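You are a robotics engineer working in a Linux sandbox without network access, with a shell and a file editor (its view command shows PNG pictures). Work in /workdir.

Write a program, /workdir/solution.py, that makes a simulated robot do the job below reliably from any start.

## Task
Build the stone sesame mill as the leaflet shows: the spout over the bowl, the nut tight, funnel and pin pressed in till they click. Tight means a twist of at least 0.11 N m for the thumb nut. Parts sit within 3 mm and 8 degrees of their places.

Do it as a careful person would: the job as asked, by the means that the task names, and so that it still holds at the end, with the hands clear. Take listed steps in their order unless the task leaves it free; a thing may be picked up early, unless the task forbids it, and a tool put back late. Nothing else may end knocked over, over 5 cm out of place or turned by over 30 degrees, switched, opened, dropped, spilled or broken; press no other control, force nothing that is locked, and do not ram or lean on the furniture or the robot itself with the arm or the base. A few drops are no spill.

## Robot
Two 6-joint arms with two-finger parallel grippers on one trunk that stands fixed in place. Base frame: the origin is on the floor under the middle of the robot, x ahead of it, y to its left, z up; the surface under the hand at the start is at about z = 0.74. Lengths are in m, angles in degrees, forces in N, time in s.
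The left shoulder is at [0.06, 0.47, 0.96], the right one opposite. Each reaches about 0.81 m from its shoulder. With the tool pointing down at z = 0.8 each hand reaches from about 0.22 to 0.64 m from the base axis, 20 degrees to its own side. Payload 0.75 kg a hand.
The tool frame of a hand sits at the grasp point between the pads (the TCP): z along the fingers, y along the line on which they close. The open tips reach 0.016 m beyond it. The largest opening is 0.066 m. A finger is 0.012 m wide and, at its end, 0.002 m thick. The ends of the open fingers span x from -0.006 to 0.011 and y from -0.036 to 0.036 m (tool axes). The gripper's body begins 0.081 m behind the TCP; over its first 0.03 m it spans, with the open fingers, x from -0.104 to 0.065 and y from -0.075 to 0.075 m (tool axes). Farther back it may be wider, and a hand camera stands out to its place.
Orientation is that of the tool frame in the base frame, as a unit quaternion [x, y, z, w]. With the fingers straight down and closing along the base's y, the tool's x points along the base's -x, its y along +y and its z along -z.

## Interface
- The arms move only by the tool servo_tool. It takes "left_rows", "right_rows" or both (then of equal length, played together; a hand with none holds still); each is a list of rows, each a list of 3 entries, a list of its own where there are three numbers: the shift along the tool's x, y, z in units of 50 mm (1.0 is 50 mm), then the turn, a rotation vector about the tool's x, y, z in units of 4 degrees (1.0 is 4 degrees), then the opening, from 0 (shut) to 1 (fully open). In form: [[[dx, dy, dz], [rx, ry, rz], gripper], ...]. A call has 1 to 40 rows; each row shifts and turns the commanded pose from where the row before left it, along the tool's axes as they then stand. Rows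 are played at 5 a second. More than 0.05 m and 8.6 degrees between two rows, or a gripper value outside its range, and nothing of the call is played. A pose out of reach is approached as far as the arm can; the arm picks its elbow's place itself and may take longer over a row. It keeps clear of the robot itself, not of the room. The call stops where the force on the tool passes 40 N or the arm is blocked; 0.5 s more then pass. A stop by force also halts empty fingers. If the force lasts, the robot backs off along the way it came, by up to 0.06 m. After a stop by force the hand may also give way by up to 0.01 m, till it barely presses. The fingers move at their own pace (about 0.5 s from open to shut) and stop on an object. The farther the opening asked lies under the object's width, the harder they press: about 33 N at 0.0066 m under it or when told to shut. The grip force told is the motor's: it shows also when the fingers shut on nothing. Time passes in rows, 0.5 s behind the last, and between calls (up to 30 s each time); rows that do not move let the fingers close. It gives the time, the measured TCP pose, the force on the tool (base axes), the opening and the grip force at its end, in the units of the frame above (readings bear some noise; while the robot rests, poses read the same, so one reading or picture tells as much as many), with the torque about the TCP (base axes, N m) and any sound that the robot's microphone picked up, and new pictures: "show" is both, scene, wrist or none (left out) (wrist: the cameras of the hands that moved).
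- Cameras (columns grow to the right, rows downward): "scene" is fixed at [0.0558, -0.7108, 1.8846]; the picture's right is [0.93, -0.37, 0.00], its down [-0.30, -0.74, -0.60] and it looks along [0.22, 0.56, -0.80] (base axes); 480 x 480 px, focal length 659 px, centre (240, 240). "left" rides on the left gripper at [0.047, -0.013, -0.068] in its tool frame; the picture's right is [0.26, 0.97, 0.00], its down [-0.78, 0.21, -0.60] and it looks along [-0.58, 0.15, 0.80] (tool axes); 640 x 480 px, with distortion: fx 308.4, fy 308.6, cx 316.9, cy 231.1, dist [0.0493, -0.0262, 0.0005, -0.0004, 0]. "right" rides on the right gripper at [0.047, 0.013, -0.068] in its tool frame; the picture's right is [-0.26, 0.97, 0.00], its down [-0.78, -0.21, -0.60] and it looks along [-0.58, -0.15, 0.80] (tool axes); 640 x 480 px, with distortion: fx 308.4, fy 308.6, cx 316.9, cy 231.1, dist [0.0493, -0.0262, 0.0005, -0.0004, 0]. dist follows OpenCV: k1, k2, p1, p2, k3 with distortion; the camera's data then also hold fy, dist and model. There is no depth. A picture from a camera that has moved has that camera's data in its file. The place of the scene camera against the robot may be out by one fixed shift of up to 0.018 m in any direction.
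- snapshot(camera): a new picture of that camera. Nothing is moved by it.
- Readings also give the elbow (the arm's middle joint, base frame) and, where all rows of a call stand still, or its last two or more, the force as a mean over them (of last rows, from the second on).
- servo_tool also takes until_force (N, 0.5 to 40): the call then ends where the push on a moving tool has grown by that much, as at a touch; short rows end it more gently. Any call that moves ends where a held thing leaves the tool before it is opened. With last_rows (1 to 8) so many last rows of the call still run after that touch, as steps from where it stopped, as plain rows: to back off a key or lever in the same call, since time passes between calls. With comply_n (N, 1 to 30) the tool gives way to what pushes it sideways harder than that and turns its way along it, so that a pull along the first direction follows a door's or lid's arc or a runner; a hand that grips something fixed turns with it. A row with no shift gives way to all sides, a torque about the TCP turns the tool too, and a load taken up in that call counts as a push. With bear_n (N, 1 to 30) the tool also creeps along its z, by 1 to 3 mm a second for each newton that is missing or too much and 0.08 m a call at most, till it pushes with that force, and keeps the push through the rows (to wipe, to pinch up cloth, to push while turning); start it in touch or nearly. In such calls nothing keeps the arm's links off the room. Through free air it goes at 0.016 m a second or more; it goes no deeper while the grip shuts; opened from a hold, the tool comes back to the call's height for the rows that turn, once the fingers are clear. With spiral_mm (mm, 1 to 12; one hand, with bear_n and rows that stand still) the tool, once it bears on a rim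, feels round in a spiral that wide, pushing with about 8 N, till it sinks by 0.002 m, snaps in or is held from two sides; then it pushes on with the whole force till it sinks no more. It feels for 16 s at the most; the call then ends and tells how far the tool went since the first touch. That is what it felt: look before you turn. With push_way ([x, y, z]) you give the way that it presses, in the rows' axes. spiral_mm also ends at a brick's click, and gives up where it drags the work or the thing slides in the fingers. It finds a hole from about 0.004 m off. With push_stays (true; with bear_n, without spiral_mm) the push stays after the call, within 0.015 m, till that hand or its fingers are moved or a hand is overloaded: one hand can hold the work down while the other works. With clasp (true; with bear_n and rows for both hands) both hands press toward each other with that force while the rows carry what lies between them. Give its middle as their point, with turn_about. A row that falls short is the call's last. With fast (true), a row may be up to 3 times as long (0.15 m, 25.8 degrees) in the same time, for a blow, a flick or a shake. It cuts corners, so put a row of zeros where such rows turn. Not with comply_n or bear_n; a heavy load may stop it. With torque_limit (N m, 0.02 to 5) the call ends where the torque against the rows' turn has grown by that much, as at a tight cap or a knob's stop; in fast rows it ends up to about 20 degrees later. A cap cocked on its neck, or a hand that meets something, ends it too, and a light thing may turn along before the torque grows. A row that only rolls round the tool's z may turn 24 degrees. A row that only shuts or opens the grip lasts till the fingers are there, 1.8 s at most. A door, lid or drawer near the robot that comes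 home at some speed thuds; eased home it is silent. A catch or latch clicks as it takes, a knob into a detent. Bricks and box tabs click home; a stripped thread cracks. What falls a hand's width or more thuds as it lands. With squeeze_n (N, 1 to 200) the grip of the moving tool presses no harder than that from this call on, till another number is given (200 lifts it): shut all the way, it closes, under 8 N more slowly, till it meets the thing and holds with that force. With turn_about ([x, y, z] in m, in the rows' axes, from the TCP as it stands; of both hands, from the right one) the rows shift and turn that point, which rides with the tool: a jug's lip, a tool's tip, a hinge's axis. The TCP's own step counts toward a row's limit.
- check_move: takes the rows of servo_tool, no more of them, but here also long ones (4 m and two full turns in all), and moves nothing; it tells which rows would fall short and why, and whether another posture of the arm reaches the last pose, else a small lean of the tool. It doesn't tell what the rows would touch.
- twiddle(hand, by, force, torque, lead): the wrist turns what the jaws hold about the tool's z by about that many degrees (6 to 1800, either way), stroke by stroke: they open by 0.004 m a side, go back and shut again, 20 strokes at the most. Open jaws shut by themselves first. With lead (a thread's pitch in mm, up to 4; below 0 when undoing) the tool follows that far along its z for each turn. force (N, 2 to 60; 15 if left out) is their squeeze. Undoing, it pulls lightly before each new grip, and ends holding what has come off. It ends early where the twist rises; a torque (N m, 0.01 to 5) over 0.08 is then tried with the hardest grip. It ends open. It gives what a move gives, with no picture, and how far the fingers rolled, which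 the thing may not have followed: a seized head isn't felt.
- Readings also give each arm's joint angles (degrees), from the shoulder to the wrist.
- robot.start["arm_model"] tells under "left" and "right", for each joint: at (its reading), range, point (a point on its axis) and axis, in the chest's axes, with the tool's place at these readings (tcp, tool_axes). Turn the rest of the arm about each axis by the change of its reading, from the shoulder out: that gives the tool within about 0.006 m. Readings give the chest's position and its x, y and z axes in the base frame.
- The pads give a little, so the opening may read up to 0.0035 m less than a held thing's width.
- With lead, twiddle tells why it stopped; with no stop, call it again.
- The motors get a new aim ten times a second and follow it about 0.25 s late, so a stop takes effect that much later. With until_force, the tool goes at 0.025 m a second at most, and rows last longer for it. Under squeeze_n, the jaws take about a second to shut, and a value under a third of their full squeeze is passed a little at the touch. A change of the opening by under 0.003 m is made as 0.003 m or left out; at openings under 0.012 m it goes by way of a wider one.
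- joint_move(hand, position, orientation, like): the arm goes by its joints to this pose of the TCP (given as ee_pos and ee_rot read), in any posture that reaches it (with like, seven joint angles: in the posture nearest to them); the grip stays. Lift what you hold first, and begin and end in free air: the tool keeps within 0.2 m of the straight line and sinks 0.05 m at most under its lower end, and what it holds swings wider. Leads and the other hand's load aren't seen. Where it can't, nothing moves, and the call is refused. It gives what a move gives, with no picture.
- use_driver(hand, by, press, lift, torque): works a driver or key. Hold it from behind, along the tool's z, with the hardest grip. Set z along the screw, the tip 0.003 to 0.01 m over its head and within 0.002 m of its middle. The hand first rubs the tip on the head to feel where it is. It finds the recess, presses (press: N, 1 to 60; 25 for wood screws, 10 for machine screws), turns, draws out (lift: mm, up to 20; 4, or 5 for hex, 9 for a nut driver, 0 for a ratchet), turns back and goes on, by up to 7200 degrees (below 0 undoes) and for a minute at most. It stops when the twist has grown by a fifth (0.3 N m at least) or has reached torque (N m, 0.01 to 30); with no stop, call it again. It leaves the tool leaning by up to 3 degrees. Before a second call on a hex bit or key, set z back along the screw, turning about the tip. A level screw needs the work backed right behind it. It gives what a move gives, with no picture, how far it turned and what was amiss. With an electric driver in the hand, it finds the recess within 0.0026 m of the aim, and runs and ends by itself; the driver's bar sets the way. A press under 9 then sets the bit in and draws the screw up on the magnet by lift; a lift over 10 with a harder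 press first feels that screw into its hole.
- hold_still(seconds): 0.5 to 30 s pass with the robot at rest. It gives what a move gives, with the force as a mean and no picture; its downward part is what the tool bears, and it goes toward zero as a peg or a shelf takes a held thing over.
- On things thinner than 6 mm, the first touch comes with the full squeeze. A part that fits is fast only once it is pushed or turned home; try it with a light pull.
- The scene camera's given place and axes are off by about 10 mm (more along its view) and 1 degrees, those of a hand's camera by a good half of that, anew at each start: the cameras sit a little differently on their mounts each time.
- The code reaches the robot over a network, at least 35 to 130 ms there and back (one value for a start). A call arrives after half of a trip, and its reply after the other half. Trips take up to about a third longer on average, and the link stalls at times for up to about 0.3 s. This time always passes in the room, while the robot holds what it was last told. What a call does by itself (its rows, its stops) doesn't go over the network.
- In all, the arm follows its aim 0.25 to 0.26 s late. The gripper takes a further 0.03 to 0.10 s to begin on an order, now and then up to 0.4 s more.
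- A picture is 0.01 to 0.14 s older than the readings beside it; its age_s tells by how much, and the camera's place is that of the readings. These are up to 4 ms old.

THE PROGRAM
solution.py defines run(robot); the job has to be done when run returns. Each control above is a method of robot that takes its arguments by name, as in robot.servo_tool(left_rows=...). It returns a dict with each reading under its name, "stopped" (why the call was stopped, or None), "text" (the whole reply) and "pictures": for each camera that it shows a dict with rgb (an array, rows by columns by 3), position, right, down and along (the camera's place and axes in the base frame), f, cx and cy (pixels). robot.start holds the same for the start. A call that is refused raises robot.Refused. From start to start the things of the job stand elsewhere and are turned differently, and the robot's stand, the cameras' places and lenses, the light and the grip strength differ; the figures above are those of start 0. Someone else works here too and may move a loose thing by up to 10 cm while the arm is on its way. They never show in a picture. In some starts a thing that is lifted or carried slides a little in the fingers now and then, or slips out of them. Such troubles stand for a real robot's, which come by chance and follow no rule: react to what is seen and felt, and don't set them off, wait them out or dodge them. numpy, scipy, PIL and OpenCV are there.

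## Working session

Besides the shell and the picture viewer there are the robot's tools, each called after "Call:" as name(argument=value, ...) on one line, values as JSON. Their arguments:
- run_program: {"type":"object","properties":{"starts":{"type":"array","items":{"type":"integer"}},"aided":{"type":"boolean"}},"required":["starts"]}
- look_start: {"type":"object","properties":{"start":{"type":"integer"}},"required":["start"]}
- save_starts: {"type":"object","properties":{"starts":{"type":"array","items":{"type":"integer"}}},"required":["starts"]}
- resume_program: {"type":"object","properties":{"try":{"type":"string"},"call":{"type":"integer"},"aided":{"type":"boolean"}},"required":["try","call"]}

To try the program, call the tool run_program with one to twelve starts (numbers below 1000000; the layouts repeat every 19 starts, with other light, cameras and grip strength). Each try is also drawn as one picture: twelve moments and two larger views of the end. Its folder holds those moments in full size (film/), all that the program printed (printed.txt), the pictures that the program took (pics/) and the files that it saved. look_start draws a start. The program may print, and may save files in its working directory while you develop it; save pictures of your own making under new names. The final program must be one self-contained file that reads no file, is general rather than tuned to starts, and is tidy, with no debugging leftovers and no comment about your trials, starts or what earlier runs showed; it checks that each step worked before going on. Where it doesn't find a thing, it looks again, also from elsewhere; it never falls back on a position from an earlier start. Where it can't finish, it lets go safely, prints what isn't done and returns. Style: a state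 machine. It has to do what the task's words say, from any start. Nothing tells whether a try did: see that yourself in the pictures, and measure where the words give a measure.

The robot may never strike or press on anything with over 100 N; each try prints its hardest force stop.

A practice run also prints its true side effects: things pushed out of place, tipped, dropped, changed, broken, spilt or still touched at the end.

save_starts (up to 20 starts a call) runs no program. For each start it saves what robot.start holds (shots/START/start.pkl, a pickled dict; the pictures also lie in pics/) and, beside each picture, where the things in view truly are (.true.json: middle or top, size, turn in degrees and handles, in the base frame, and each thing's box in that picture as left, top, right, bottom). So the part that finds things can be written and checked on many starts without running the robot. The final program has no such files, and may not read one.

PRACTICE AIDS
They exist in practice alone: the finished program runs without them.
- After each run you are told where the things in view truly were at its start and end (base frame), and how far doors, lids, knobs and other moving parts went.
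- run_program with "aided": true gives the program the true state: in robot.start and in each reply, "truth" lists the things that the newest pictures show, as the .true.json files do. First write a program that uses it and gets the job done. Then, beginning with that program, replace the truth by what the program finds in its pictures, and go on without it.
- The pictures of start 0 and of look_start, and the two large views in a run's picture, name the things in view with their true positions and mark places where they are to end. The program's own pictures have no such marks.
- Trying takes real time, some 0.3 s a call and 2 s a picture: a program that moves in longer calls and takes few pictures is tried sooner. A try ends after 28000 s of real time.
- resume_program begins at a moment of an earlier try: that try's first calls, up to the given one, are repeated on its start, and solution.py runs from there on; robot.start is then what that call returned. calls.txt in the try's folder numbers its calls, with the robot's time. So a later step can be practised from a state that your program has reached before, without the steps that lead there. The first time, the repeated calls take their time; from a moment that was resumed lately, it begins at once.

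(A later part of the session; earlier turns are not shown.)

```bash
cd /workdir; cat src/00_head.py src/20_arm.py src/42_parts.py src/45_fit.py; cat w/dev.py w/e6.py w/mk.sh
```

```text
"""Builds the stone sesame mill.

Lengths are in metres and angles in degrees. Poses are in the robot's base frame
unless a name says otherwise.
"""
import copy
import itertools
import re
from collections import Counter, defaultdict
from contextlib import suppress
from dataclasses import dataclass, replace
from enum import Enum, auto
from functools import cached_property

import cv2
import numpy as np
from scipy import ndimage
from scipy.linalg import block_diag
from scipy.spatial.transform import Rotation

MM = 0.001
UP = np.array([0.0, 0.0, 1.0])


class Trouble(Exception):
    """A step did not go as planned; the state machine decides what follows."""


class Stopped(Trouble):
    """The robot ended a move early."""


# ---------------------------------------------------------------- one arm

FULL_OPENING = 0.066
CAMERA_PLACE = {"left": np.array([0.0475, -0.0126, -0.0678]), "right": np.array([0.0475, 0.0126, -0.0678])}
MIRROR = {"left": np.ones(6), "right": np.array([-1, 1, 1, -1, 1, -1])}
STIFFNESS = np.array([43.0, 265.0, 227.0, 42.0, 37.0, 10.4])  # N m per radian
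FRICTION = np.array([0.13, 0.65, 0.28, 0.12, 0.12, 0.10])  # how far a joint trails its aim


def camera_axes(picture):
    axes = np.array([picture["right"], picture["down"], picture["along"]]).T
    return Rotation.from_matrix(axes).as_matrix()


class Arm:
    """Moves one arm in true coordinates, making up for its soft joints and their friction.

    `errors` holds six joint offsets, the camera's shift (mm) and turn on its mount, and the shoulder's
    shift (mm). `q` is the joint vector read and `goal` the one wanted; `aim` is the one commanded,
    which lies beyond it by the `sag` learnt so far and by the friction on each joint's `way`.
    """

    def __init__(self, robot, side):
        self.robot, self.side = robot, side
        self.errors, self.sag, self.way = np.zeros(15), np.zeros(6), np.zeros(6)
        self.opening, self.load, self.clicks, self.adrift, self.cast = FULL_OPENING, 0.0, 0, True, None
        self.read(robot.start)
        self.aim = self.goal = self.q
        picture, tool = robot.start["pictures"][side], forward(side, self.q)
        self.mount = Pose(CAMERA_PLACE[side], tool.R.T @ camera_axes(picture))
        self.picture_shift = picture["position"] - tool.place(self.mount.p)

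    def read(self, reply):
        """The joint readings tell the tool's turn best, the tool's reading its place."""
        self.reply = reply
        angles = np.array(reply[self.side + "_joint angles"])[[0, 1, 3, 4, 5, 6]] * MIRROR[self.side] * MIRROR["right"]
        self.q = inverse(self.side, Pose(np.array(reply[self.side + "_ee_pos"]), forward(self.side, angles).R))
        self.width = reply[self.side + "_gripper_width"]
        self.clicks += bool(re.search("heard:.*(snap|click)", reply["text"]))

    def tool_at(self, q, errors=None):
        errors = self.errors if errors is None else errors
        return forward(self.side, q + errors[:6]).moved(errors[12:] * MM)

    def camera_mount(self, errors=None):
        errors = self.errors if errors is None else errors
        return Pose(self.mount.p + errors[6:9] * MM, turn(errors[9:12]) @ self.mount.R)

    def joints_for(self, pose):
        return inverse(self.side, pose.moved(-self.errors[12:] * MM)) - self.errors[:6]

    @property
    def pose(self):
        return self.tool_at(self.q)

    @property
    def lag(self):
        """How far the tool is from where it is wanted."""
        return self.pose.p - self.tool_at(self.goal).p

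    def snapshot(self):
        return View(self, self.robot.snapshot(camera=self.side)["pictures"][self.side])

    def between(self, start, end):
        """Joint vectors on the straight way in joint space, close enough together to be rows."""
        for count in itertools.count(1):
            postures = np.linspace(start, end, count + 1)
            poses = forward(self.side, postures)
            turns = turn_of(poses.R[:-1].swapaxes(1, 2) @ poses.R[1:])
            if np.linalg.norm(np.diff(poses.p, axis=0), axis=1).max() < 0.048 and np.linalg.norm(turns, axis=1).max() < 8.3:
                return list(postures[1:])

    def send(self, aims, **options):
        poses = [forward(self.side, q) for q in [self.aim] + aims]
        steps = [a.inverse() @ b for a, b in zip(poses, poses[1:])]
        rows = [[(s.p / 0.05).tolist(), (turn_of(s.R) / 4).tolist(), self.opening / FULL_OPENING] for s in steps]
        self.read(self.robot.servo_tool(**{self.side + "_rows": rows}, **options))
        self.aim = self.q if self.reply["stopped"] else aims[-1]

    def play(self, aims, **options):
        """Sends joint aims as rows. Where they lead out of reach, the arm goes back the way it came."""
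        aims = [q for start, end in zip([self.aim] + aims, aims) for q in self.between(start, end)]
        for first in range(0, len(aims), 40):
            start, batch = self.aim, aims[first:first + 40]
            self.send(batch, **options)
            reason = self.reply["stopped"]
            if not reason and "out of reach" in self.reply["text"]:
                reason = "out of reach"
                self.send(batch[-2::-1] + [start])
            if reason:
                self.goal, self.adrift = self.q, True
                self.learn(1.0)
                raise Stopped(f"the {self.side} arm was stopped: {reason}")

    def give(self, q, push=0.0, twist=0.0):
        """How far the joints yield while the tool bears its load, pushes down (N) and twists about the vertical (N m)."""
        return np.degrees(jacobian(self.side, q) @ [0, 0, self.load - push, 0, 0, twist] / STIFFNESS)

    def follow(self, postures, rest=1, push=0.0, twist=0.0, **options):
        """Leads the joints through the postures, then rests for some rows."""
        aims, last = [], self.goal
        for q in postures:
            moving = np.abs(q - last) > 0.035
            self.way, last = np.where(moving, np.sign(q - last), self.way), np.where(moving, q, last)
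            aims.append(q + self.sag + self.way * FRICTION + self.give(q, push, twist))
        self.goal = postures[-1]
        self.play(aims + aims[-1:] * rest, **options)

    def learn(self, share=0.8):
        """Takes a share of what the joints miss their goal by as sag; only true in free air."""
        self.sag += share * (self.aim - self.q - self.way * FRICTION - self.give(self.goal) - self.sag)

    def glide(self, pose, step=0.008, **options):
        """Moves the tool on a straight line."""
        start = self.tool_at(self.goal)
        count = int(max(np.linalg.norm(pose.p - start.p) / step, np.linalg.norm(turn_of(pose.R @ start.R.T)) / 4)) + 1
        self.follow([self.joints_for(start.toward(pose, (k + 1) / count)) for k in range(count)], **options)

    def relax(self, pose):
        """Aims at a pose close to the present one without reversing the joints' friction."""
        self.goal = self.joints_for(pose)
        self.follow([self.goal])

    def come_down(self, pose, tolerance):
        """Lowers the tool to a pose in free air. Joints at rest stick, so the aim is corrected on the way."""
        for attempt in range(4):
            if attempt:
                self.glide(pose.moved(0.026 * UP), rest=0)
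            for height in (0.014, 0.0):
                self.glide(pose.moved(height * UP), step=0.004)
                self.learn(0.55)
                st(self, 'down %.0f' % (height * 1e3))  # DEV
            if np.hypot(*self.lag[:2]) < tolerance * (1 + attempt / 4) and abs(self.lag[2]) < (1.5 + attempt / 2) * MM:
                return

    def grip(self, opening, squeeze=200.0):
        self.opening = float(np.clip(opening, 0.0, FULL_OPENING))
        self.play([self.aim] * 4, squeeze_n=squeeze)

    def anchor(self):
        """Makes the commanded pose known again after a stop has changed it."""
        pose, self.adrift = forward(self.side, self.aim), False
        with suppress(self.robot.Refused):
            self.read(self.robot.joint_move(hand=self.side, position=pose.p.tolist(),
                                            orientation=Rotation.from_matrix(pose.R).as_quat().tolist()))
            self.sag = np.zeros(6)


# ---------------------------------------------------------------- the mill's parts

def square(side, height):
    return rectangle(-side / 2, side / 2, side / 2, height)


def board(length, width, posts=()):
    """A board with round posts on it, each given by x, y, radius and top."""
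    return Shape([], [(rectangle(-length / 2, length / 2, width / 2, 7.5), UP)]
                 + [(ring(radius, top, x) + [0, y, 0], UP) for x, y, radius, top in posts],
                 [(0, 0, length / 2, width / 2, 0, 8)] + [(x, y, 0, 0, radius, top) for x, y, radius, top in posts])


FITTINGS_BOARD = board(250, 270, [(-62, 32, 12, 18), (-62, 32, 6.2, 18), (12, 32, 12, 18), (12, 32, 6.2, 18),
                                  (82, 32, 4.5, 22)])
STONE_BOARD = board(260, 270)
BASE = Shape([(0, 22), (37, 22), (33, 64.5), (31.5, 66), (6, 66), (6, 152), (4, 154), (4, 171), (3, 172), (0, 172)],
             [(rectangle(-79.5, 149.5, 74.5, 21), UP), (ring(26, 24, 110), UP)]
             + [([(x, y, 66), (x, y, 104)], (x, y, 0)) for x in (-7, 7) for y in (-7, 7)],
             [(35, 0, 115, 75, 0, 22), (0, 0, 7, 7, 0, 104)])
BOWL = Shape([(0, 0), (21.7, 0), (29, 33.6), (28.8, 34), (26, 34), (19.5, 3), (0, 3)])
PAN = Shape([(0, 0), (62, 0), (70, 16.5), (69.8, 17), (66.5, 17), (58, 4), (19.8, 4), (19.8, 14), (0, 14)],
            [(square(14.4, 14), UP), (rectangle(72, 98, 13, 12.2)[:2], UP), (rectangle(72, 98, 13, 12.2)[2:4], UP)],
            [(82, 0, 16, 13, 0, 13)], notch=12)
# Points on the spout, and as many beside it.
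SPOUT = np.array([[(x, y, z) for x in (76, 82, 88, 94) for y, z in ((-outer, 10), (-inner, 4), (inner, 4), (outer, 10))]
                  for inner, outer in ((5, 12), (24, 30))]) * MM
BED = Shape([(0, 0), (49.7, 0), (49.7, 23), (48.7, 24), (15.1, 24), (15.1, 35.4), (14.5, 36), (0, 36)],
            [(square(14.8, 36), UP)])
RUNNER = Shape([(6.4, 0), (50, 0), (50, 26.4), (48.3, 28.1), (20, 28.1), (20, 41.4), (19.4, 42), (6.4, 42)],
               [(ring(6.2, 28.1, x, 12), UP) for x in (-36, 36)])
# The runner's two holes look alike. The dark flecks on its top tell them apart: x is toward the hole for the pin.
FLECKS = np.array([(x, y, 28.1) for x, y in [
    (20, -24), (10, 34), (28, -12), (-12, -26), (29, 22), (29, 13), (1, 30), (8, 24), (2, 38), (-4, -30), (18, 15),
    (-32, 18), (22, 26), (-26, -24), (-11, -38), (36, 13), (-22, 8), (-8, 22), (-14, 30), (-26, -7)]]) * MM
COLLAR = Shape([(6.5, 0), (12.6, 0), (13, 0.4), (13, 11.6), (12.6, 12), (6.5, 12)])
NUT = Shape([(4.3, 0), (9, 0), (9, 4.2), (14, 4.2), (15, 5.2), (15, 14.8), (13.8, 16), (4.3, 16)])
FUNNEL = Shape([(0, 0), (4.4, 0), (5.65, 2.5), (5.65, 11.8), (8.7, 11.8), (8.7, 13.4), (16.55, 31.4), (16.7, 43.7), (0, 43.7)],
               [(ring(15.6, 43.7), UP)])
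PIN = Shape([(0, 0), (4.6, 0), (5.8, 1.5), (5.8, 12), (9, 12), (9, 16), (5, 16), (5, 53), (3, 56), (0, 56)])
GRIP = Shape([(0, 0), (9.7, 0), (11.2, 21), (11, 41.8), (7.8, 46), (0, 46)])


@dataclass(frozen=True, eq=False)
class Kind:
    """What is known of a thing beforehand.

    `tone` is the mean and spread of its log red/green, green/blue and brightness against the table's;
    its axis rests at one of `tilts` on flat ground and about one of `props` where it leans on something;
    `period` is the turn that leaves it looking alike.
    """
    name: str
    shape: Shape
    tone: tuple
    tilts: tuple = (0,)
    props: tuple = ()
    period: int = 0

    @property
    def small(self):
        return self.shape.extent < 0.025


TABLE_TOP = 0.74
TABLE_TONE = ((0.0, 0.0, -0.05), (0.03, 0.03, 0.25))
WOOD_TONE = ((0.18, 0.14, -0.42), (0.04, 0.04, 0.2))
STONE_TONE = ((0.03, 0.03, -0.2), (0.025, 0.025, 0.3))

base = Kind("base", BASE, ((0.01, -0.04, -0.68), (0.03, 0.03, 0.25)), period=360)
fittings_board = Kind("fittings board", FITTINGS_BOARD, WOOD_TONE, period=360)
stone_board = Kind("millstone board", STONE_BOARD, WOOD_TONE, period=180)
bowl = Kind("bowl", BOWL, ((-0.02, 0.02, -0.05), (0.03, 0.03, 0.4)), (0,), (16,))
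pan = Kind("catch pan", PAN, ((0.43, 0.23, -0.65), (0.11, 0.11, 0.4)), (0,), (5,), 360)
bed = Kind("furrowed stone", BED, STONE_TONE, (0,), (7,), 90)
runner = Kind("runner stone", RUNNER, STONE_TONE, (0,), (7,), 360)
collar = Kind("brass collar", COLLAR, ((0.27, 0.9, -0.75), (0.1, 0.3, 0.5)), (0, 90), (25, 48))
nut = Kind("thumb nut", NUT, ((0.0, -0.03, -0.8), (0.035, 0.035, 0.35)), (0, 180), (22, 45, 90))
funnel = Kind("funnel", FUNNEL, ((0.57, 0.58, -0.85), (0.22, 0.2, 0.65)), (71, 0, 180), (55, 71))
pin = Kind("handle pin", PIN, ((0.06, 0.04, -0.3), (0.05, 0.05, 0.5)), (96, 0), (80, 96))
grip = Kind("wooden grip", GRIP, ((0.38, 0.41, -0.4), (0.055, 0.08, 0.35)), (0, 90), (80,))

FIXED = (base, fittings_board, stone_board)
LOOSE = (pan, runner, bed, bowl, funnel, grip, collar, nut, pin)


# ---------------------------------------------------------------- fitting a shape to pictures

OPPONENTS = np.array([[0.12, 0.21, 0.06], [0.6, -0.6, 0.0], [0.25, 0.25, -0.5]]).T


@dataclass
class Fit:
    pose: Pose
    support: float
    count: int


def freedom(shift, lift, tilt, spin, axis=UP):
    """Columns of likely shifts (mm) and turns (degrees): across and along an axis, and about it."""
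    frame = swing(UP, axis)
    return block_diag(frame * np.array([shift, shift, lift]) * MM, frame * np.radians([tilt, tilt, spin]))


def nudged(pose, pivot, change):
    return pose.turned(turn(np.degrees(change[3:])), pivot).moved(change[:3])


def edge_strips(shape, pose, view, camera, reach, others=(), only_wires=False):
    """For each visible piece of edge: the contrast across it at offsets of up to `reach` pixels,
    and how far it moves, in pixels, as the shape shifts and turns about its middle."""
    middle = pose.place([0, 0, shape.height / 2])
    scale = np.linalg.norm(camera.p - middle) / view.K[0, 0]
    points, tangents, wired = shape.edges(pose.local(camera.p), max(6 * scale, shape.radius / 20, shape.wire_length / 100))
    points, tangents = pose.place(points), tangents @ pose.R.T
    local = camera.local(points)
    pixels = view.pixels(local)
    along = (view.pixels(camera.local(points + 0.2 * scale * tangents)) - pixels) / 0.2
    keep = view.shows(pixels) & (local[:, 2] > 0.02) & (np.linalg.norm(along, axis=1) > 0.3) & (wired | (not only_wires))
    for other, place in others:
        keep[keep] = ~other.hides(place.local(points[keep]), place.local(camera.p))
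    if not keep.any():
        return np.zeros((0, 2 * reach + 1)), np.zeros((0, 6))
    points, local, pixels, along = points[keep], local[keep], pixels[keep], unit(along[keep])
    across = np.c_[-along[:, 1], along[:, 0]]
    line = pixels[:, None] + np.arange(-reach - 1, reach + 2)[:, None] * across[:, None]
    strip = sample(view.rgb, line[:, :, None] + np.array([-2.4, -1.2, 0, 1.2, 2.4])[:, None] * along[:, None, None])
    strip = strip.mean(2) @ OPPONENTS
    contrast = np.linalg.norm(strip[:, 2:] - strip[:, :-2], axis=2) * view.shows(line[:, 1:-1])
    gain = across * view.K.diagonal()[:2] / local[:, 2:]
    by_shift = np.c_[gain, -(gain * local[:, :2]).sum(1) / local[:, 2]] @ camera.R.T
    return contrast, np.c_[by_shift, np.cross(points - middle, by_shift)]


def gather_strips(shape, pose, sights, reach, others=(), only_wires=False):
    strips = [edge_strips(shape, pose, view, camera, reach, others, only_wires) for view, camera in sights]
    return np.vstack([np.zeros((0, 2 * reach + 1))] + [s[0] for s in strips]), np.vstack([np.zeros((0, 6))] + [s[1] for s in strips])


def edge_likeness(contrast):
    """Near 1 on the ridge of a clear edge, near 0 on plain or evenly grainy ground."""
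    usual = np.median(contrast, axis=1, keepdims=True)
    ridge = contrast / (ndimage.maximum_filter1d(contrast, 5, axis=1) + 1e-6)
    return ridge ** 2 * contrast ** 2 / (contrast ** 2 + (2.5 + 1.5 * usual) ** 2)


def search_step(likeness, slopes, random):
    """The change, in units of the allowed spread, that brings most of the pieces onto edges."""
    reach, rows = likeness.shape[1] // 2, np.arange(len(likeness))
    tries = random.normal(size=(500, slopes.shape[1])) * random.uniform(0.2, 1.3, (500, 1))
    tries[0] = 0
    for blur in (2.0, 1.5, 1.2, 0.9, 0.7, 0.5):
        table = np.pad(ndimage.gaussian_filter1d(likeness, blur, axis=1, mode="constant"), ((0, 0), (1, 1)))
        table /= np.percentile(table.max(1), 80) + 1e-6
        columns = np.clip(tries @ slopes.T + reach + 1.5, 0, 2 * reach + 2).astype(int)
        merit = table[rows, columns].mean(1) - 0.006 * (tries ** 2).sum(1)
        best = tries[np.argsort(-merit)[:24]]
        jitter = np.linalg.cholesky(np.linalg.inv(slopes.T @ slopes / len(slopes) / (0.5 * blur) ** 2
                                                  + 6 * np.eye(slopes.shape[1])))
        tries = np.vstack([best, np.repeat(best, 8, 0) + random.normal(size=(192, len(jitter))) @ jitter.T])
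    return best[0]


def nearest_ridge(contrast, reach):
    """Offset of the strongest edge within `reach` pixels of each piece, and how clear it is."""
    centre, rows = contrast.shape[1] // 2, np.arange(len(contrast))
    offsets = np.arange(-reach, reach + 1)
    peak = centre + offsets[(contrast[:, centre + offsets] * np.exp(-0.5 * (offsets / reach) ** 2)).argmax(1)]
    before, at, after = (contrast[rows, peak + k] for k in (-1, 0, 1))
    offset = peak - centre + np.clip(0.5 * (after - before) / np.maximum(2 * at - before - after, 1e-6), -0.5, 0.5)
    return offset, edge_likeness(contrast)[rows, peak] * (at >= np.maximum(before, after))


def gleam(pose, sights):
    """How clearly the pin stands out along its length from the ground on both sides; its edges mirror that ground."""
    marks = []
    for view, camera in sights:
        seen = camera.inverse() @ pose
        axis = seen.place(np.r_[2:10:3, 20:54:4][:, None] * UP * MM)
        across = unit(np.cross(seen.axis, axis))[:, None] * np.array([-9, -7.5, -2, 0, 2, 7.5, 9])[:, None] * MM
        pixels = view.pixels(axis[:, None] + across)
        tones = log_tones(sample(view.rgb, pixels))[view.shows(pixels).all(1)] * [6, 6, 1]
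        left, right = (tones[:, 2:5].mean(1) - side.mean(1) for side in (tones[:, :2], tones[:, 5:]))
        marks += list(np.sqrt(np.clip((left * right).sum(1), 0, 1)))
    return np.percentile(marks or [0], 35)


def fit_shape(shape, guess, sights, spread, others=(), searches=2):
    """Moves a shape from a guess, by about `spread`, till its edges lie on those in the pictures.

    `sights` pairs each view with its camera's pose in the frame of the guess.
    """
    random = np.random.default_rng(0)
    pose, gone = guess, np.zeros(spread.shape[1])
    for stage in range(searches + (2 if searches == 1 else 3)):
        contrast, slopes = gather_strips(shape, pose, sights, 16 if stage < searches else 6, others)
        if len(contrast) < 8:
            return Fit(guess, 0.0, 0)
        slopes = slopes @ spread
        if stage < searches:
            some = random.permutation(len(slopes))[:400]
            step = 0.5 ** stage * search_step(edge_likeness(contrast[some]), 0.5 ** stage * slopes[some], random)
        else:
            offset, clear = nearest_ridge(contrast, 2)
            step = np.zeros_like(gone)
            for _ in range(5):
                weight = clear / (1 + ((offset - slopes @ step) / 0.7) ** 2) * min(1.0, 40 / len(clear)) / 0.5 ** 2
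                normal = slopes.T @ (weight[:, None] * slopes) + np.eye(len(gone))
                step = np.linalg.solve(normal, slopes.T @ (weight * offset) - gone)
        gone = gone + step
        pose = nudged(pose, pose.place([0, 0, shape.height / 2]), spread @ step)
    support = np.mean(clear * np.exp(-0.5 * ((offset - slopes @ step) / 0.8) ** 2))
    return Fit(pose, support + (0.25 * gleam(pose, sights) if shape is PIN else 0), len(clear))


def best_spin(shape, pose, sights, period, others=()):
    """Turns a shape about its axis, by half a period at most, to where its wires lie best on edges."""
    def merit(angle):
        contrast, _ = gather_strips(shape, pose @ upright([0, 0, 0], angle), sights, 6, others, only_wires=True)
        return np.minimum(contrast[:, 5:8].max(1), 25).sum() / (len(contrast) + 5)

    return pose @ upright([0, 0, 0], max(np.arange(-period / 2, period / 2, 3.0), key=merit))


def in_room(views):
    return [(view, view.camera) for view in views]


import pickle, time, os, json
np.set_printoptions(precision=4, suppress=True, linewidth=170)
def plog(*a):
    with open('log.txt','a') as f: print(*a,file=f)
TRUTH={}
class Tap:
    "counts calls and keeps the truth"
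    def __init__(s,robot):
        s.r=robot; s.start=robot.start; s.Refused=robot.Refused; s.n=0; s.note(robot.start); s.pics=[]
    def note(s,rep):
        for t in rep.get('truth',[]) or []: TRUTH[t['name']]=t
    def __getattr__(s,name):
        f=getattr(s.r,name)
        def call(**kw):
            if s.n>1500: raise RuntimeError('too many calls')
            rep=f(**kw); s.n+=1; s.note(rep)
            t=rep.get('text','')
            odd=[l for l in t.split('\n') if not l.startswith(('left_','right_','chest','time','taken')) and 'joints allow' not in l and 'stops so far' not in l]
            if odd or rep.get('stopped'): plog('   call',s.n,name,odd or rep.get('stopped'))
            return rep
        return call
def strip(arm):
    a=object.__new__(Arm); a.__dict__.update({k:v for k,v in arm.__dict__.items() if k not in('robot','reply')}); return a
def dumpviews(name,arms,views,**extra):
    A={a.side:{k:v for k,v in a.__dict__.items() if k not in('robot','reply','mount')}|{'mount':(a.mount.p,a.mount.R)} for a in arms}
    V=[dict(side=v.arm.side,K=v.K,rgb=cv2.imencode('.png',v.rgb)[1],q=v.q,width=v.width) for v in views]
    pickle.dump(dict(arms=A,views=V,truth=dict(TRUTH),**extra),open(name,'wb'))
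def loadviews(name):
    D=pickle.load(open(name,'rb')); arms={}
    for s,d in D['arms'].items():
        a=object.__new__(Arm); a.load=0; a.__dict__.update(d); a.mount=Pose(*d['mount']); arms[s]=a
    V=[]
    for d in D['views']:
        v=object.__new__(View); v.arm=arms[d['side']]; v.K=d['K']; v.rgb=cv2.imdecode(d['rgb'],1); v.q=d['q']; v.width=d['width']; V.append(v)
    return arms,V,D

T0=time.time(); KEEP=[]; HERE='/workdir/w/'
TN={bowl:'sesame bowl',pan:'catch pan',bed:'furrowed millstone',runner:'runner stone',collar:'brass collar',nut:'thumb nut',funnel:'copper funnel',pin:'handle pin',grip:'wooden grip'}
KINDS={k.name:k for k in FIXED+LOOSE}
def st(arm,tag): plog('     ',tag,'lag',(arm.lag*1e3).round(1),'dq',(arm.q-arm.goal).round(2),'F',arm.reply[arm.side+'_force'],'M',arm.reply[arm.side+'_moment'],'w %.1f'%(arm.width*1e3),'n',arm.robot.n)
def truth_rel(W,kinds):
    if 'truth' not in W.robot.start: return
    W.robot.snapshot(camera='scene')
    if 'mill base' not in TRUTH: plog('   no base in truth'); return
    b=TRUTH['mill base']; B=upright(np.array(b['centre'])-about_z(b['yaw'])[:,0]*.035-[0,0,.086],b['yaw'])
    plog('   TRUTH base',b['centre'],b['yaw'],b['tilt'],*['| %s %s yaw %.0f tilt %d'%(n,(B.local(t['centre'])*1e3).round(0),wrapped(t['yaw']-b['yaw']),t['tilt']) for n,t in TRUTH.items() if n in [TN[k] for k in kinds]])
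class Pk(pickle.Pickler):
    def persistent_id(s,o):
        if isinstance(o,Kind): return ('kind',o.name)
        if isinstance(o,Tap): return ('robot',)
        if isinstance(o,State): return ('state',o.name)
        if isinstance(o,type) and o.__name__ in ('Pose','Arm','Scene','Planner','Move','Builder','View','Fit'): return ('class',o.__name__)
class Un(pickle.Unpickler):
    robot=None
    def persistent_load(s,i): return KINDS[i[1]] if i[0]=='kind' else State[i[1]] if i[0]=='state' else s.robot if i[0]=='robot' else globals()[i[1]]
def light(W):
    for a in W.arms: a.reply={k:v for k,v in a.reply.items() if k!='pictures'}
def checkpoint(W,state):
    if state.name in ('CHOOSE','TIGHTEN','ENTER','PRESS','FINISH','RECOVER','PLAN'):
        light(W); os.makedirs('ck',exist_ok=True)
        import gzip
        with gzip.open('ck/%d_%s_%s.pkl'%(W.robot.n,state.name,W.kind.name.split()[0] if W.kind else ''),'wb',1) as f:
            spots=W.scene.spots; W.scene.spots=None
            try: Pk(f).dump((W,state.name,W.robot.n))
            except Exception as e: plog('   no checkpoint',e)
            W.scene.spots=spots
def restore(path,robot=None):
    import gzip
    u=Un(gzip.open(path,'rb')); u.robot=robot; W,name,n=u.load(); W.scene.spots=area_spots(CELL,TABLE_TOP)
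    if robot: robot.n=n
    if not hasattr(W,'arm'): W.arm=W.move.arm if W.move else W.arms[0]; W.tight=False; W.planner.whim=0; W.planner.random=np.random.default_rng(0)
    return W,State[name]
def dumpkeep(W):
    views=list({id(v):v for _,_,vs in KEEP for v in vs}.values())
    dumpviews('v.pkl',W.arms,views,keep=[(k.name,(p.p,p.R),[[id(x) for x in views].index(id(v)) for v in vs]) for k,p,vs in KEEP])
def sideviews(W):
    kind,arm=W.kind,W.move.arm
    if kind not in (nut,funnel,pin,grip): return
    ob=W.partner(arm); sg=1 if ob.side=='right' else -1; vs=[]; part=arm.pose@W.move.held; W.scene.poses[kind]=part
    for tl in W.planner.vantages(ob,part.p,.2,[(10*sg,45),(-35*sg,45)]):
        W.go(ob,ob.joints_for(tl)); vs.append(ob.snapshot())
    W.park(ob); plog('   expected off',((part.p-W.move.goal.p)*1e3).round(1))
    W.refit(kind,vs,freedom(1.5,1.5,1,1),1); W.refit(SEATS[kind].on,vs,freedom(1,1,.2,.5),1)
def devrun(robot):
    robot=Tap(robot); path=open(HERE+'resume.txt').read().strip()
    W,state=restore(path,robot) if path else (Builder(robot),State.SURVEY)
    try: W.run(state)
    except Exception as e:
        import traceback; plog('CRASH',traceback.format_exc()); print('CRASH',repr(e))
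    finally: dumpkeep(W)
run=devrun
#!/bin/bash
cat "$@" > /workdir/solution.py
```

```bash
cd /workdir; cat w/t11.py w/t12.py w/L.py; ls runs | tail -30; ls runs/033_start54/ck | head -50
```

```text
exec(open('/workdir/w/L.py').read())
for run,ck in (('51','603'),('55','527'),('54','547')):
    W,s=restore(f'runs/033_start{run}/ck/{ck}_PLAN_funnel.pkl'); P=W.planner; kind=funnel
    seat=W.seat(kind); taking,leaving=P.options(kind,W.scene.poses[kind]),P.options(kind,seat)
    print(run,'taking',[(a,ANY[k%len(ANY)],k//len(ANY),int((taking[a,k]>0).sum())) for a in (0,1) for k in range(taking.shape[1]) if taking[a,k].max()>0])
    print('   leaving',[(a,ANY[k%len(ANY)],k//len(ANY),int((leaving[a,k]>0).sum())) for a in (0,1) for k in range(taking.shape[1]) if leaving[a,k].max()>0])
    print('   spots',np.round(W.scene.free_spots(kind),3).tolist())
    so=list(P.stopovers(kind)); print('   stopovers',len(so))
    for st_ in so[:12]:
        there=P.options(kind,st_); print('    ',st_.p.round(3),round(bearing(st_.axis)),'%.1f %.1f'%(P.pair(kind,taking,there,st_).worth,P.pair(kind,there,leaving,seat).worth))
exec(open('/workdir/w/L.py').read())
W,s=restore(f'runs/033_start54/ck/547_PLAN_funnel.pkl'); P=W.planner; kind=funnel; S=W.scene
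pose=S.poses[kind]; LE=tuple(range(-110,111,4)); hold=Hold(0.0334, ((38, 9), (38, 12.5),(41,12.5)), LE, 20); tools=pose@hold.grasps
rise=P.rise(kind,pose); print('rise',rise)
bare=copy.copy(S); bare.poses={k:p for k,p in S.poses.items() if k not in W.built}
wide=hand_cloud(hold.opening)
for arm in W.arms:
    low,high=arm.joints_for(tools),arm.joints_for(tools.moved(rise*UP))
    q=np.minimum(low,high); ok=np.flatnonzero((q[:,2]>5)&(q[:,4]>4)&(np.abs(low[:,[3,5]]).max(1)<172)&(low[:,1]<100)); print(arm.side,len(ok))
    if not len(ok): continue
    c=S.clearance(tools[ok],wide); c2=bare.clearance(tools[ok],wide)
    for name,cc in (('built',c),('bare',c2)):
        good=ok[cc>0]; print(' ',name,len(good))
        for j in sorted(good,key=lambda j:-min(q[j,2]-17,q[j,4]-14))[:8]:
            print('     lean',LE[j//36%len(LE)],'spot',j//36//len(LE),'head',j%36*10,low[j].round(0),high[j].round(0),'room %.1f'%(1e3*cc[list(ok).index(j)]),tools[j].axis.round(2))
import glob,sys
for _f in sorted(glob.glob('/workdir/src/*.py'))+['/workdir/w/dev.py']: exec(compile(open(_f).read(),_f,'exec'))
from PIL import Image, ImageDraw
def montage(ims,cols,out='/workdir/w/t0.png'):
    h=max(i.shape[0] for i in ims); w=max(i.shape[1] for i in ims); rows=(len(ims)+cols-1)//cols
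    M=np.zeros((rows*h,cols*w,3),np.uint8)
    for k,i in enumerate(ims): M[k//cols*h:k//cols*h+i.shape[0],k%cols*w:k%cols*w+i.shape[1]]=i
    Image.fromarray(M).save(out)
def facing(v,centre,half,n=400,up=UP,gamma=1.0):
    "re-rendered picture looking straight at centre, world up on top; returns image and projector"
    c=v.camera; z=unit(np.array(centre)-c.p); x=unit(np.cross(z,up)); y=np.cross(z,x); R=np.c_[x,y,z]
    f=n/2/half*np.linalg.norm(np.array(centre)-c.p); K=np.array([[f,0,n/2],[0,f,n/2],[0,0,1]])
    H=v.K@c.R.T@R@np.linalg.inv(K)
    im=cv2.warpPerspective(v.rgb,H,(n,n),flags=cv2.WARP_INVERSE_MAP|cv2.INTER_CUBIC)
    if gamma!=1: im=(255*(im/255.)**gamma).astype(np.uint8)
    def pr(P):
        L=(np.asarray(P)-c.p)@R; return L[...,:2]/L[...,2:]*f+n/2
    return im,pr
NAME={'sesame bowl':'BOWL','catch pan':'PAN','furrowed millstone':'BED','runner stone':'RUNNER','brass collar':'COLLAR','thumb nut':'NUT','copper funnel':'FUNNEL','handle pin':'PIN','wooden grip':'GRIP','mill base':'BASE'}
def overlay(v,shape,pose,half,n=480,cam=None,gamma=.75,centre=None):
    c=pose.place([0,0,shape.height/2]) if centre is None else centre
    im,pr=facing(v,c,half,n,gamma=gamma); im=im.copy()
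    P,T,w=shape.edges(pose.local(v.camera.p),half/22); P=pose.place(P); ok=v.shows(v.project(P))
    for p,o in zip(pr(P),ok):
        if np.abs(p).max()<5000: cv2.circle(im,(int(p[0]*16),int(p[1]*16)),14,(0,255,0) if o else (255,0,0),-1,cv2.LINE_AA,4)
    return im
def sees(v,p,dmax=.35):
    L=v.camera.local(p); return L[2]>.03 and np.linalg.norm(L)<dmax and v.shows(v.pixels(L))
def tilt_of(pose): return angle_between(pose.axis,UP)
def truth_fit(n,t,V,dmax=.42):
    sh=globals()[NAME[n]]; c=np.array(t['centre'])
    if n=='catch pan': c=c-about_z(t['yaw'])[:,0]*.014
    vs=[v for v in V if sees(v,c,dmax)]; best=None
    for az in (range(0,360,30) if t['tilt']>3 else [0]):
        R=about_z(az)@about_y(t['tilt']) if t['tilt']>3 else about_z(t['yaw']); g=Pose(c-R[:,2]*sh.height/2,R)
        if not vs: return None,vs,None
        f=fit_shape(sh,g,in_room(vs),freedom(3,2,1,8 if t['tilt']>3 else 1,UP) if t['tilt']<=3 else freedom(3,2,4,10))
        if best is None or f.support>best.support: best=f
    return best,vs,(best.pose.place([0,0,sh.height/2])-c)*1e3
def truth_report(V,T):
    for n in NAME:
        if n in T and n not in('mill base','handle pin','copper funnel'):
            f,vs,d=truth_fit(n,T[n],V)
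            if f: print('    %-20s'%n,T[n]['centre'],len(vs),'sup %.2f'%f.support,d.round(1))
SV={**{s:f'/workdir/w/sv{s}.pkl' for s in (0,1,5)},**{s:f'/workdir/runs/012_start{s}/v.pkl' for s in (2,3,4,6,7,8,9,10)}}
def tune(build,par,cases,keys=None,steps=(1,.5,.25),spread=None,rounds=2):
    "cases: [pose, views]; coordinate ascent on support"
    spread=freedom(.6,.6,.4,.6) if spread is None else spread
    def ev(p,keep=False):
        sh=build(**p); s=0
        for c in cases:
            f=fit_shape(sh,c[0],in_room(c[1]),spread,searches=0); s+=f.support
            if keep: c[0]=f.pose
        return s/len(cases)
    ev(par,True); best=ev(par); print('start %.3f'%best)
    for st in steps:
        for r in range(rounds):
            for k in keys or par:
                for d in (st,-st):
                    while True:
                        p=dict(par); p[k]+=d; s=ev(p)
                        if s>best+.0005: par,best=p,s
                        else: break
            ev(par,True); best=ev(par)
        print('%.3f'%best,{k:round(v,2) for k,v in par.items()})
    return par
def picviews(run,arms,lo,hi):
    import json,os
    out=[]
    for f in glob.glob(f'/workdir/runs/{run}/pics/*.png'):
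        n,side=os.path.basename(f)[:-4].split('_')
        if lo<=int(n)<=hi and side!='scene':
            d=json.load(open(f[:-4]+'.json')); d['rgb']=np.array(Image.open(f).convert('RGB')); d['position']=np.array(d['position'])
            a=arms[side]; a.width=.066; out.append((int(n),View(a,d)))
    return [v for n,v in sorted(out,key=lambda e:e[0])]
030_start45
030_start46
030_start47
030_start48
030_start49
031_start43
032_start50
032_start51
032_start52
032_start53
032_start54
032_start55
032_start56
032_start57
032_start58
032_start59
032_start60
032_start62
033_start50
033_start51
033_start52
033_start53
033_start54
033_start55
033_start56
033_start57
033_start58
033_start59
033_start60
033_start62
113_ENTER_catch.pkl
129_CHOOSE_catch.pkl
133_PLAN_furrowed.pkl
150_ENTER_furrowed.pkl
169_CHOOSE_furrowed.pkl
173_PLAN_runner.pkl
190_ENTER_runner.pkl
207_CHOOSE_runner.pkl
212_PLAN_brass.pkl
230_ENTER_brass.pkl
242_CHOOSE_brass.pkl
246_PLAN_thumb.pkl
266_ENTER_thumb.pkl
278_TIGHTEN_thumb.pkl
497_CHOOSE_thumb.pkl
53_CHOOSE_.pkl
547_PLAN_funnel.pkl
547_RECOVER_funnel.pkl
548_CHOOSE_funnel.pkl
550_CHOOSE_funnel.pkl
550_PLAN_funnel.pkl
550_RECOVER_funnel.pkl
552_CHOOSE_funnel.pkl
552_PLAN_funnel.pkl
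552_RECOVER_funnel.pkl
554_CHOOSE_funnel.pkl
554_PLAN_funnel.pkl
554_RECOVER_funnel.pkl
556_CHOOSE_funnel.pkl
556_PLAN_funnel.pkl
556_RECOVER_funnel.pkl
558_CHOOSE_funnel.pkl
558_PLAN_funnel.pkl
558_RECOVER_funnel.pkl
560_CHOOSE_funnel.pkl
560_PLAN_funnel.pkl
560_RECOVER_funnel.pkl
562_CHOOSE_funnel.pkl
562_FINISH_funnel.pkl
562_PLAN_funnel.pkl
562_RECOVER_funnel.pkl
58_PLAN_bowl.pkl
77_ENTER_bowl.pkl
91_CHOOSE_bowl.pkl
96_PLAN_catch.pkl
```

```bash
cd /workdir; cat src/50_find.py; sed -n 1,131p src/10_geom.py | grep -n "def \|^[A-Z_]* =" 
```

```text
# ---------------------------------------------------------------- finding things on the table

AREA_CORNER, AREA_SIZE, CELL = np.array([0.17, -0.72]), np.array([0.64, 1.44]), 2 * MM


def area_spots(cell, height):
    axes = (AREA_CORNER[k] + cell * np.arange(round(AREA_SIZE[k] / cell)) for k in (0, 1))
    return np.stack(np.meshgrid(*axes, height, indexing="ij"), -1)[:, :, 0]


def cells_of(points):
    cells = np.round((np.asarray(points)[..., :2] - AREA_CORNER) / CELL)
    return tuple(np.moveaxis(np.clip(cells, 0, np.round(AREA_SIZE / CELL) - 1).astype(int), -1, 0))


def on_slab(kind, pose, points, margin=0.0):
    """Which points lie over the rectangle of a board or of the base."""
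    corners, local = kind.shape.wires[:4, 0, :2], pose.local(points)[..., :2]
    return ((local > corners.min(0) - margin) & (local < corners.max(0) + margin)).all(-1)


def log_tones(rgb):
    red, green, blue = np.moveaxis(np.log(np.asarray(rgb, np.float32) + 4), -1, 0)
    return np.stack([red - green, green - blue, (red + green + blue) / 3], -1)


def table_tones(view):
    """Tones at a grid of spots on the table's plane that the view shows."""
    local = view.camera.local(area_spots(8 * MM, TABLE_TOP)[10:64, 15:150].reshape(-1, 3))
    pixels = view.pixels(local)
    return log_tones(sample(view.rgb, pixels[None])[0][view.shows(pixels) & (local[:, 2] > 0.05)])


def colour_cast(views):
    """A camera's tone of the grey table, which is the brightest and least brown large surface."""
    tones = np.vstack([table_tones(view) for view in views])
    plain = tones @ [-3, -3, 1]
    return np.median(tones[plain > np.percentile(plain, 65)], 0)


def white_of(view):
    tones, cast = table_tones(view), view.arm.cast
    grey = tones[np.abs(tones[:, :2] - cast[:2]).max(1) < 0.05, 2]
    return np.r_[cast[:2], np.percentile(grey, 60) if len(grey) > 60 else cast[2]].astype(np.float32)


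def tone_density(tones, tone):
    mean, spread = map(np.float32, tone)
    return (1 + (((tones - mean) / spread) ** 2).sum(-1) / 5) ** -4 / spread.prod()


class Mosaic:
    """Several views laid on one level plane: their tones, and the edges on which they agree.
    What the `known` things hide, each given as a cloud of points, is left out."""

    def __init__(self, views, level, cell, known=()):
        self.cell, self.spots = cell, area_spots(cell, level).astype(np.float32)
        size = self.spots.shape[:2]
        total, self.tones = np.zeros(size, np.float32), np.zeros((*size, 3), np.float32)
        self.edges = np.zeros((2, *size), np.float32)
        for view in views:
            camera = view.camera
            local = (self.spots - np.float32(camera.p)) @ np.float32(camera.R)
            pixels = view.pixels(local)
            shown = cv2.erode(np.uint8(view.shows(pixels, known) & (local[..., 2] > 0.05)), np.ones((5, 5), np.uint8))
            weight = shown * np.float32((camera.p[2] - level) ** 2 / np.einsum("ijk,ijk->ij", local, local)) ** 2
            tones = log_tones(sample(cv2.GaussianBlur(view.rgb, (0, 0), 400 * cell), pixels)) - white_of(view)
            dx, dy = (cv2.Sobel(tones, -1, *order, scale=0.25) for order in ((0, 1), (1, 0)))
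            xx, yy, xy = (np.einsum("ijk,ijk->ij", a, b) for a, b in ((dx, dx), (dy, dy), (dx, dy)))
            self.edges += weight * np.array([xx - yy, 2 * xy]) / (xx + yy + 0.1 ** 2)
            self.tones += weight[..., None] * tones
            total += weight
        self.seen = total > 0.05
        self.edges /= total + 0.05
        self.tones /= total[..., None] + 1e-6

    def chance(self, tone, boards, small=False):
        """How likely each cell has this tone rather than that of the ground there or of some coloured part.
        For a small thing, the ground's tone is the one that prevails round about."""
        wood = np.full(self.seen.shape, 0.0 if boards else 0.5, np.float32)
        for kind, pose in boards.items():
            wood += 0.5 * on_slab(kind, pose, self.spots, 5 * MM) + 0.5 * on_slab(kind, pose, self.spots, -5 * MM)
        rivals = [(wood + 0.02, WOOD_TONE), (np.abs(1.02 - wood) * (0.15 if small else 1), TABLE_TONE)]
        rivals += [(1.0, self.prevailing)] if small else []
        rivals += [(0.5, kind.tone) for kind in (pan, collar, funnel, grip)]
        own = tone_density(self.tones, tone)
        rest = sum(share * tone_density(self.tones, other) for share, other in rivals if other is not tone)
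        return np.float32(own / (own + rest + 2) * self.seen)

    @cached_property
    def prevailing(self):
        levels = np.uint8(np.clip(self.tones * [250, 250, 60] + 128.5, 0, 255))
        return (cv2.medianBlur(levels, 2 * int(0.04 / self.cell) + 1) - 128.0) / [250, 250, 60], (0.025, 0.025, 0.09)

    def match(self, chance, points, tangents):
        """For every cell: how well a thing with this outline from above fits the edges there, has the tone
        there and stands out by it from the ground round about."""
        half = int(np.abs(points[:, :2]).max() / self.cell) + 6
        cells = np.round(points[:, :2] / self.cell).astype(np.int32) + half
        doubled = 2 * np.arctan2(tangents[:, 0], -tangents[:, 1])
        agreement = 0
        for edges, part in zip(self.edges, (np.cos(doubled), np.sin(doubled))):
            kernel = np.zeros((2 * half + 1,) * 2, np.float32)
            np.add.at(kernel, tuple(cells.T), part / (len(cells) + 20))
            agreement = agreement + cv2.filter2D(edges, -1, kernel, borderType=cv2.BORDER_CONSTANT)
        inside = cv2.fillConvexPoly(np.zeros_like(kernel), cv2.convexHull(cells[:, ::-1].copy()), 1)
        around = cv2.dilate(inside, np.ones((9, 9))) - cv2.dilate(inside, np.ones((3, 3)))
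        tone, beside = (cv2.filter2D(chance, -1, area / area.sum(), borderType=cv2.BORDER_CONSTANT) for area in (inside, around))
        return np.maximum(agreement + 0.05 + 0.7 * np.maximum(tone - 3 * beside, 0), 0) * tone


def resting(kind, rotation, x, y):
    """The pose of a thing that is turned so and rests, on table or board, with its middle over x, y."""
    (r, z), axis = kind.shape.outline.T, rotation[:, 2]
    lowest = (z * axis[2] - r * np.hypot(axis[0], axis[1])).min() if kind in LOOSE else 4 * MM
    foot = np.array([x, y, 0]) - axis * [1, 1, 0] * kind.shape.height / 2
    return Pose(foot + UP * (TABLE_TOP + 4 * MM - lowest), rotation)


def attitudes(kind, tilts):
    if kind in FIXED:
        return [about_z(yaw) for yaw in range(0, kind.period, 4)]
    return [about_z(heading) @ about_y(tilt) for tilt in tilts
            for heading in range(0, 360, 360 if tilt % 180 == 0 else 60 if tilt < 50 else 20)]


def middle_of(kind, pose):
    return pose.place([0, 0, kind.shape.height / 2])


def showing(views, point, most):
    """The views that show a point from nearest."""
    local = [(view, view.camera.local(point)) for view in views]
    near = [(np.linalg.norm(p), n) for n, (view, p) in enumerate(local) if p[2] > 0.03 and view.shows(view.pixels(p))]
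    return [views[n] for distance, n in sorted(near)[:most] if distance < 0.5]


def fleck_depth(pose, sights):
    """How much darker than their surroundings the runner's flecks are in the pictures, if it lies so."""
    depths = []
    for view, camera in sights:
        grey, seen = np.log(view.rgb.mean(2, dtype=np.float32) + 4), camera.inverse() @ pose
        core, halo = (sample(grey, view.pixels(seen.place(FLECKS[:, None] + ring(radius, 0, count=8) * MM))).mean(1)
                      for radius in (0.9, 3.5))
        shown = view.shows(view.pixels(seen.place(FLECKS))) & ~RUNNER.hides(FLECKS, pose.local(camera.p))
        depths += list(np.clip(halo - core, -0.08, 0.08)[shown])
    return np.mean(depths or [0.0])


def spout_glow(pose, sights):
    """How much redder than the ground beside it the pan's spout is in the pictures, if it lies so; 0 if it is hidden."""
    glow = 0.0
    for view, camera in sights:
        pixels = view.pixels((camera.inverse() @ pose).place(SPOUT))
        spout, beside = log_tones(sample(view.rgb, pixels))[..., 0]
        shown = view.shows(pixels).all(0) & ~PAN.hides(SPOUT[1], pose.local(camera.p))
        glow += np.sum(np.clip(spout - beside, -0.15, 0.15)[shown] - 0.03)
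    return glow


def oriented(kind, pose, sights, others=(), trust=0.0):
    """The pose of a thing that isn't round, turned about its axis the way the pictures show.
    The pan's spout has to glow by `trust` more elsewhere than where the pose has it."""
    if kind is pan:
        glows = [spout_glow(pose @ upright([0, 0, 0], angle), sights) + trust * (angle == 0) for angle in range(0, 360, 10)]
        pose = pose @ upright([0, 0, 0], 10 * np.argmax(glows))
    pose = best_spin(kind.shape, pose, sights, 90 if kind is pan else kind.period, others)
    pose = fit_shape(kind.shape, pose, sights, freedom(0.5, 0.5, 0.3, 2), others, 1).pose
    if kind is runner:
        return max((pose, pose @ upright([0, 0, 0], 180)), key=lambda end: fleck_depth(end, sights))
    return pose


def fit_resting(kind, guess, sights, others=(), hover=lambda kind, pose: 0.0, lodgings=()):
    """Fits a loose thing about where a guess puts its middle, trying the ways in which it may rest there, and
    further `lodgings`. `hover` tells how far a pose is above the ground."""
    def attempt(pose, flat, sights, searches):
        slack = min(9.0, 0.2 / kind.shape.radius)
        level = flat and abs(pose.axis[2]) > 0.99
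        spread = freedom(shift, 2.5 if flat else 3.5, 0.5 if level else 1.5 if flat else slack, 2 if kind.period else slack)
        fit = fit_shape(kind.shape, pose, sights, spread, others, searches)
        sunk = np.clip((-hover(kind, fit.pose) - 4 * MM) / 0.015, 0, 0.5)
        return replace(fit, support=fit.support * ((1.0 if flat else 0.9) - sunk) * min(fit.count / 30, 1)), flat

    # The funnel's bulk lies toward its mouth, and its hollow misleads guesses.
    shift, bulk = (6, 8 * MM) if kind is funnel else (3, 0.0)
    spot = middle_of(kind, guess) + bulk * guess.axis
    starts = [(resting(kind, rotation, *(spot - bulk * rotation[:, 2])[:2]), flat)
              for flat, tilts in ((True, kind.tilts), (False, kind.props)) for rotation in attitudes(kind, tilts)]
    starts = [(pose.moved(-hover(kind, pose) * UP), flat) for pose, flat in starts] + [(pose, False) for pose in lodgings]
    rough = sorted((attempt(pose, flat, sights[:2], 1) for pose, flat in starts), key=lambda entry: -entry[0].support)
    starts = [(guess, False), starts[0]] + [(fit.pose, flat) for fit, flat in rough[:3]]
    best, flat = max((attempt(pose, flat, sights, 2) for pose, flat in starts), key=lambda entry: entry[0].support)
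    return attempt(oriented(kind, best.pose, sights, others), flat, sights, 1)[0] if kind.period else best


class Finder:
    """Looks for things in a set of views. `boards` holds the poses of the boards as far as they are known."""

    def __init__(self, views, boards, known=()):
        self.views, self.boards, self.known, self.mosaics = views, boards, known, {}

    def mosaic(self, level, cell):
        level = round(level / 0.008 - 0.5) * 0.008 + 0.004
        if (level, cell) not in self.mosaics:
            self.mosaics[level, cell] = Mosaic(self.views, level, cell, self.known)
        return self.mosaics[level, cell]

    def guesses(self, kind, allowed):
        """The likeliest poses of a thing with their scores, at places apart from each other."""
        cell = CELL if kind in LOOSE and kind.shape.radius < 0.04 else 2 * CELL
        rotations = attitudes(kind, [tilt for tilt in kind.tilts if tilt < 100])
        best, which, chances = 0, 0, {}
        for number, rotation in enumerate(rotations):
            pose = resting(kind, rotation, 0, 0)
            points, tangents, _ = kind.shape.edges(pose.local([0, 0.001, 1.1]), cell)
            points, tangents = pose.place(points), tangents @ rotation.T
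            mosaic = self.mosaic(np.median(points[:, 2]), cell)
            if mosaic not in chances:
                chances[mosaic] = mosaic.chance(kind.tone, {} if kind in FIXED else self.boards, kind.small)
            score = mosaic.match(chances[mosaic], points, tangents)
            if kind is pin and abs(rotation[2, 2]) < 0.5:  # what goes on beyond its ends is the edge of something else
                nearby, length = cv2.dilate(score, np.ones((11, 11))), rotation[:2, 2] * (kind.shape.height + 0.01) / cell
                score = score - np.maximum(*(np.roll(nearby, np.int32(way * length), (0, 1)) for way in (1, -1)))
            best, which = np.maximum(best, score), np.where(score > best, number, which)
        best = best * allowed[cells_of(mosaic.spots)]
        peaks = np.argwhere((best == ndimage.maximum_filter(best, int(0.04 / cell))) & (best > max(0.02, 0.4 * best.max())))
        peaks = sorted(map(tuple, peaks), key=lambda peak: -best[peak])[:8 if kind.small else 3]
        return [(resting(kind, rotations[which[peak]], *mosaic.spots[peak][:2]), best[peak]) for peak in peaks]

    def settle(self, kind, guess):
        if kind in LOOSE:
            return fit_resting(kind, guess, in_room(showing(self.views, middle_of(kind, guess), 4)))
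        fits = [fit_shape(kind.shape, guess @ upright([0, 0, 0], yaw), in_room(self.views), freedom(4, 2, 0.2, 2))
                for yaw in ([0] if kind is base else range(0, kind.period, 90))]
        return max(fits, key=lambda fit: fit.support)

    def find(self, kind, allowed):
        """Poses that a thing may have with its middle in the allowed cells of the area, the likeliest first."""
        fits = [(self.settle(kind, guess), score) for guess, score in self.guesses(kind, allowed)]
        self.log[:] = sorted([(middle_of(kind, f.pose).round(3).tolist(), round(float(s), 3), round(float(f.support), 2), round(float(f.support * s ** 0.5), 3)) for f, s in fits], key=lambda e: -e[3])[:4]  # DEV
        merits = [(fit.support * score ** 0.5, fit.pose) for fit, score in fits]
        return [pose for merit, pose in sorted(merits, key=lambda entry: -entry[0]) if merit > 0.05]

    log = []  # DEV


3:def unit(v):
8:def turn(rotation_vector):
12:def turn_of(matrix):
16:def about(axis, angle):
25:def about_y(angle):
29:def about_z(angle):
33:def bearing(v):
37:def wrapped(angle, period=360.0):
41:def angle_between(a, b):
45:def swing(a, b):
59:    def __matmul__(self, other):
62:    def __getitem__(self, index):
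66:    def axis(self):
69:    def inverse(self):
72:    def place(self, points):
75:    def local(self, points):
78:    def moved(self, shift):
81:    def turned(self, rotation, pivot):
84:    def toward(self, other, share):
88:def upright(position, yaw=0.0):
92:def leaning(heading, lean):
100:SHOULDER = {"left": np.array([0.06, 0.47, 0.96]), "right": np.array([0.06, -0.47, 0.96])}
102:JOINT_LOW = np.array([-120.0, -70.0, 17.0, -160.0, 14.0, -168.0])
103:JOINT_HIGH = np.array([120.0, 78.0, 158.0, 160.0, 120.0, 168.0])
106:def forward(side, q):
113:def inverse(side, pose):
123:def jacobian(side, q):
129:def joint_margin(q):
```

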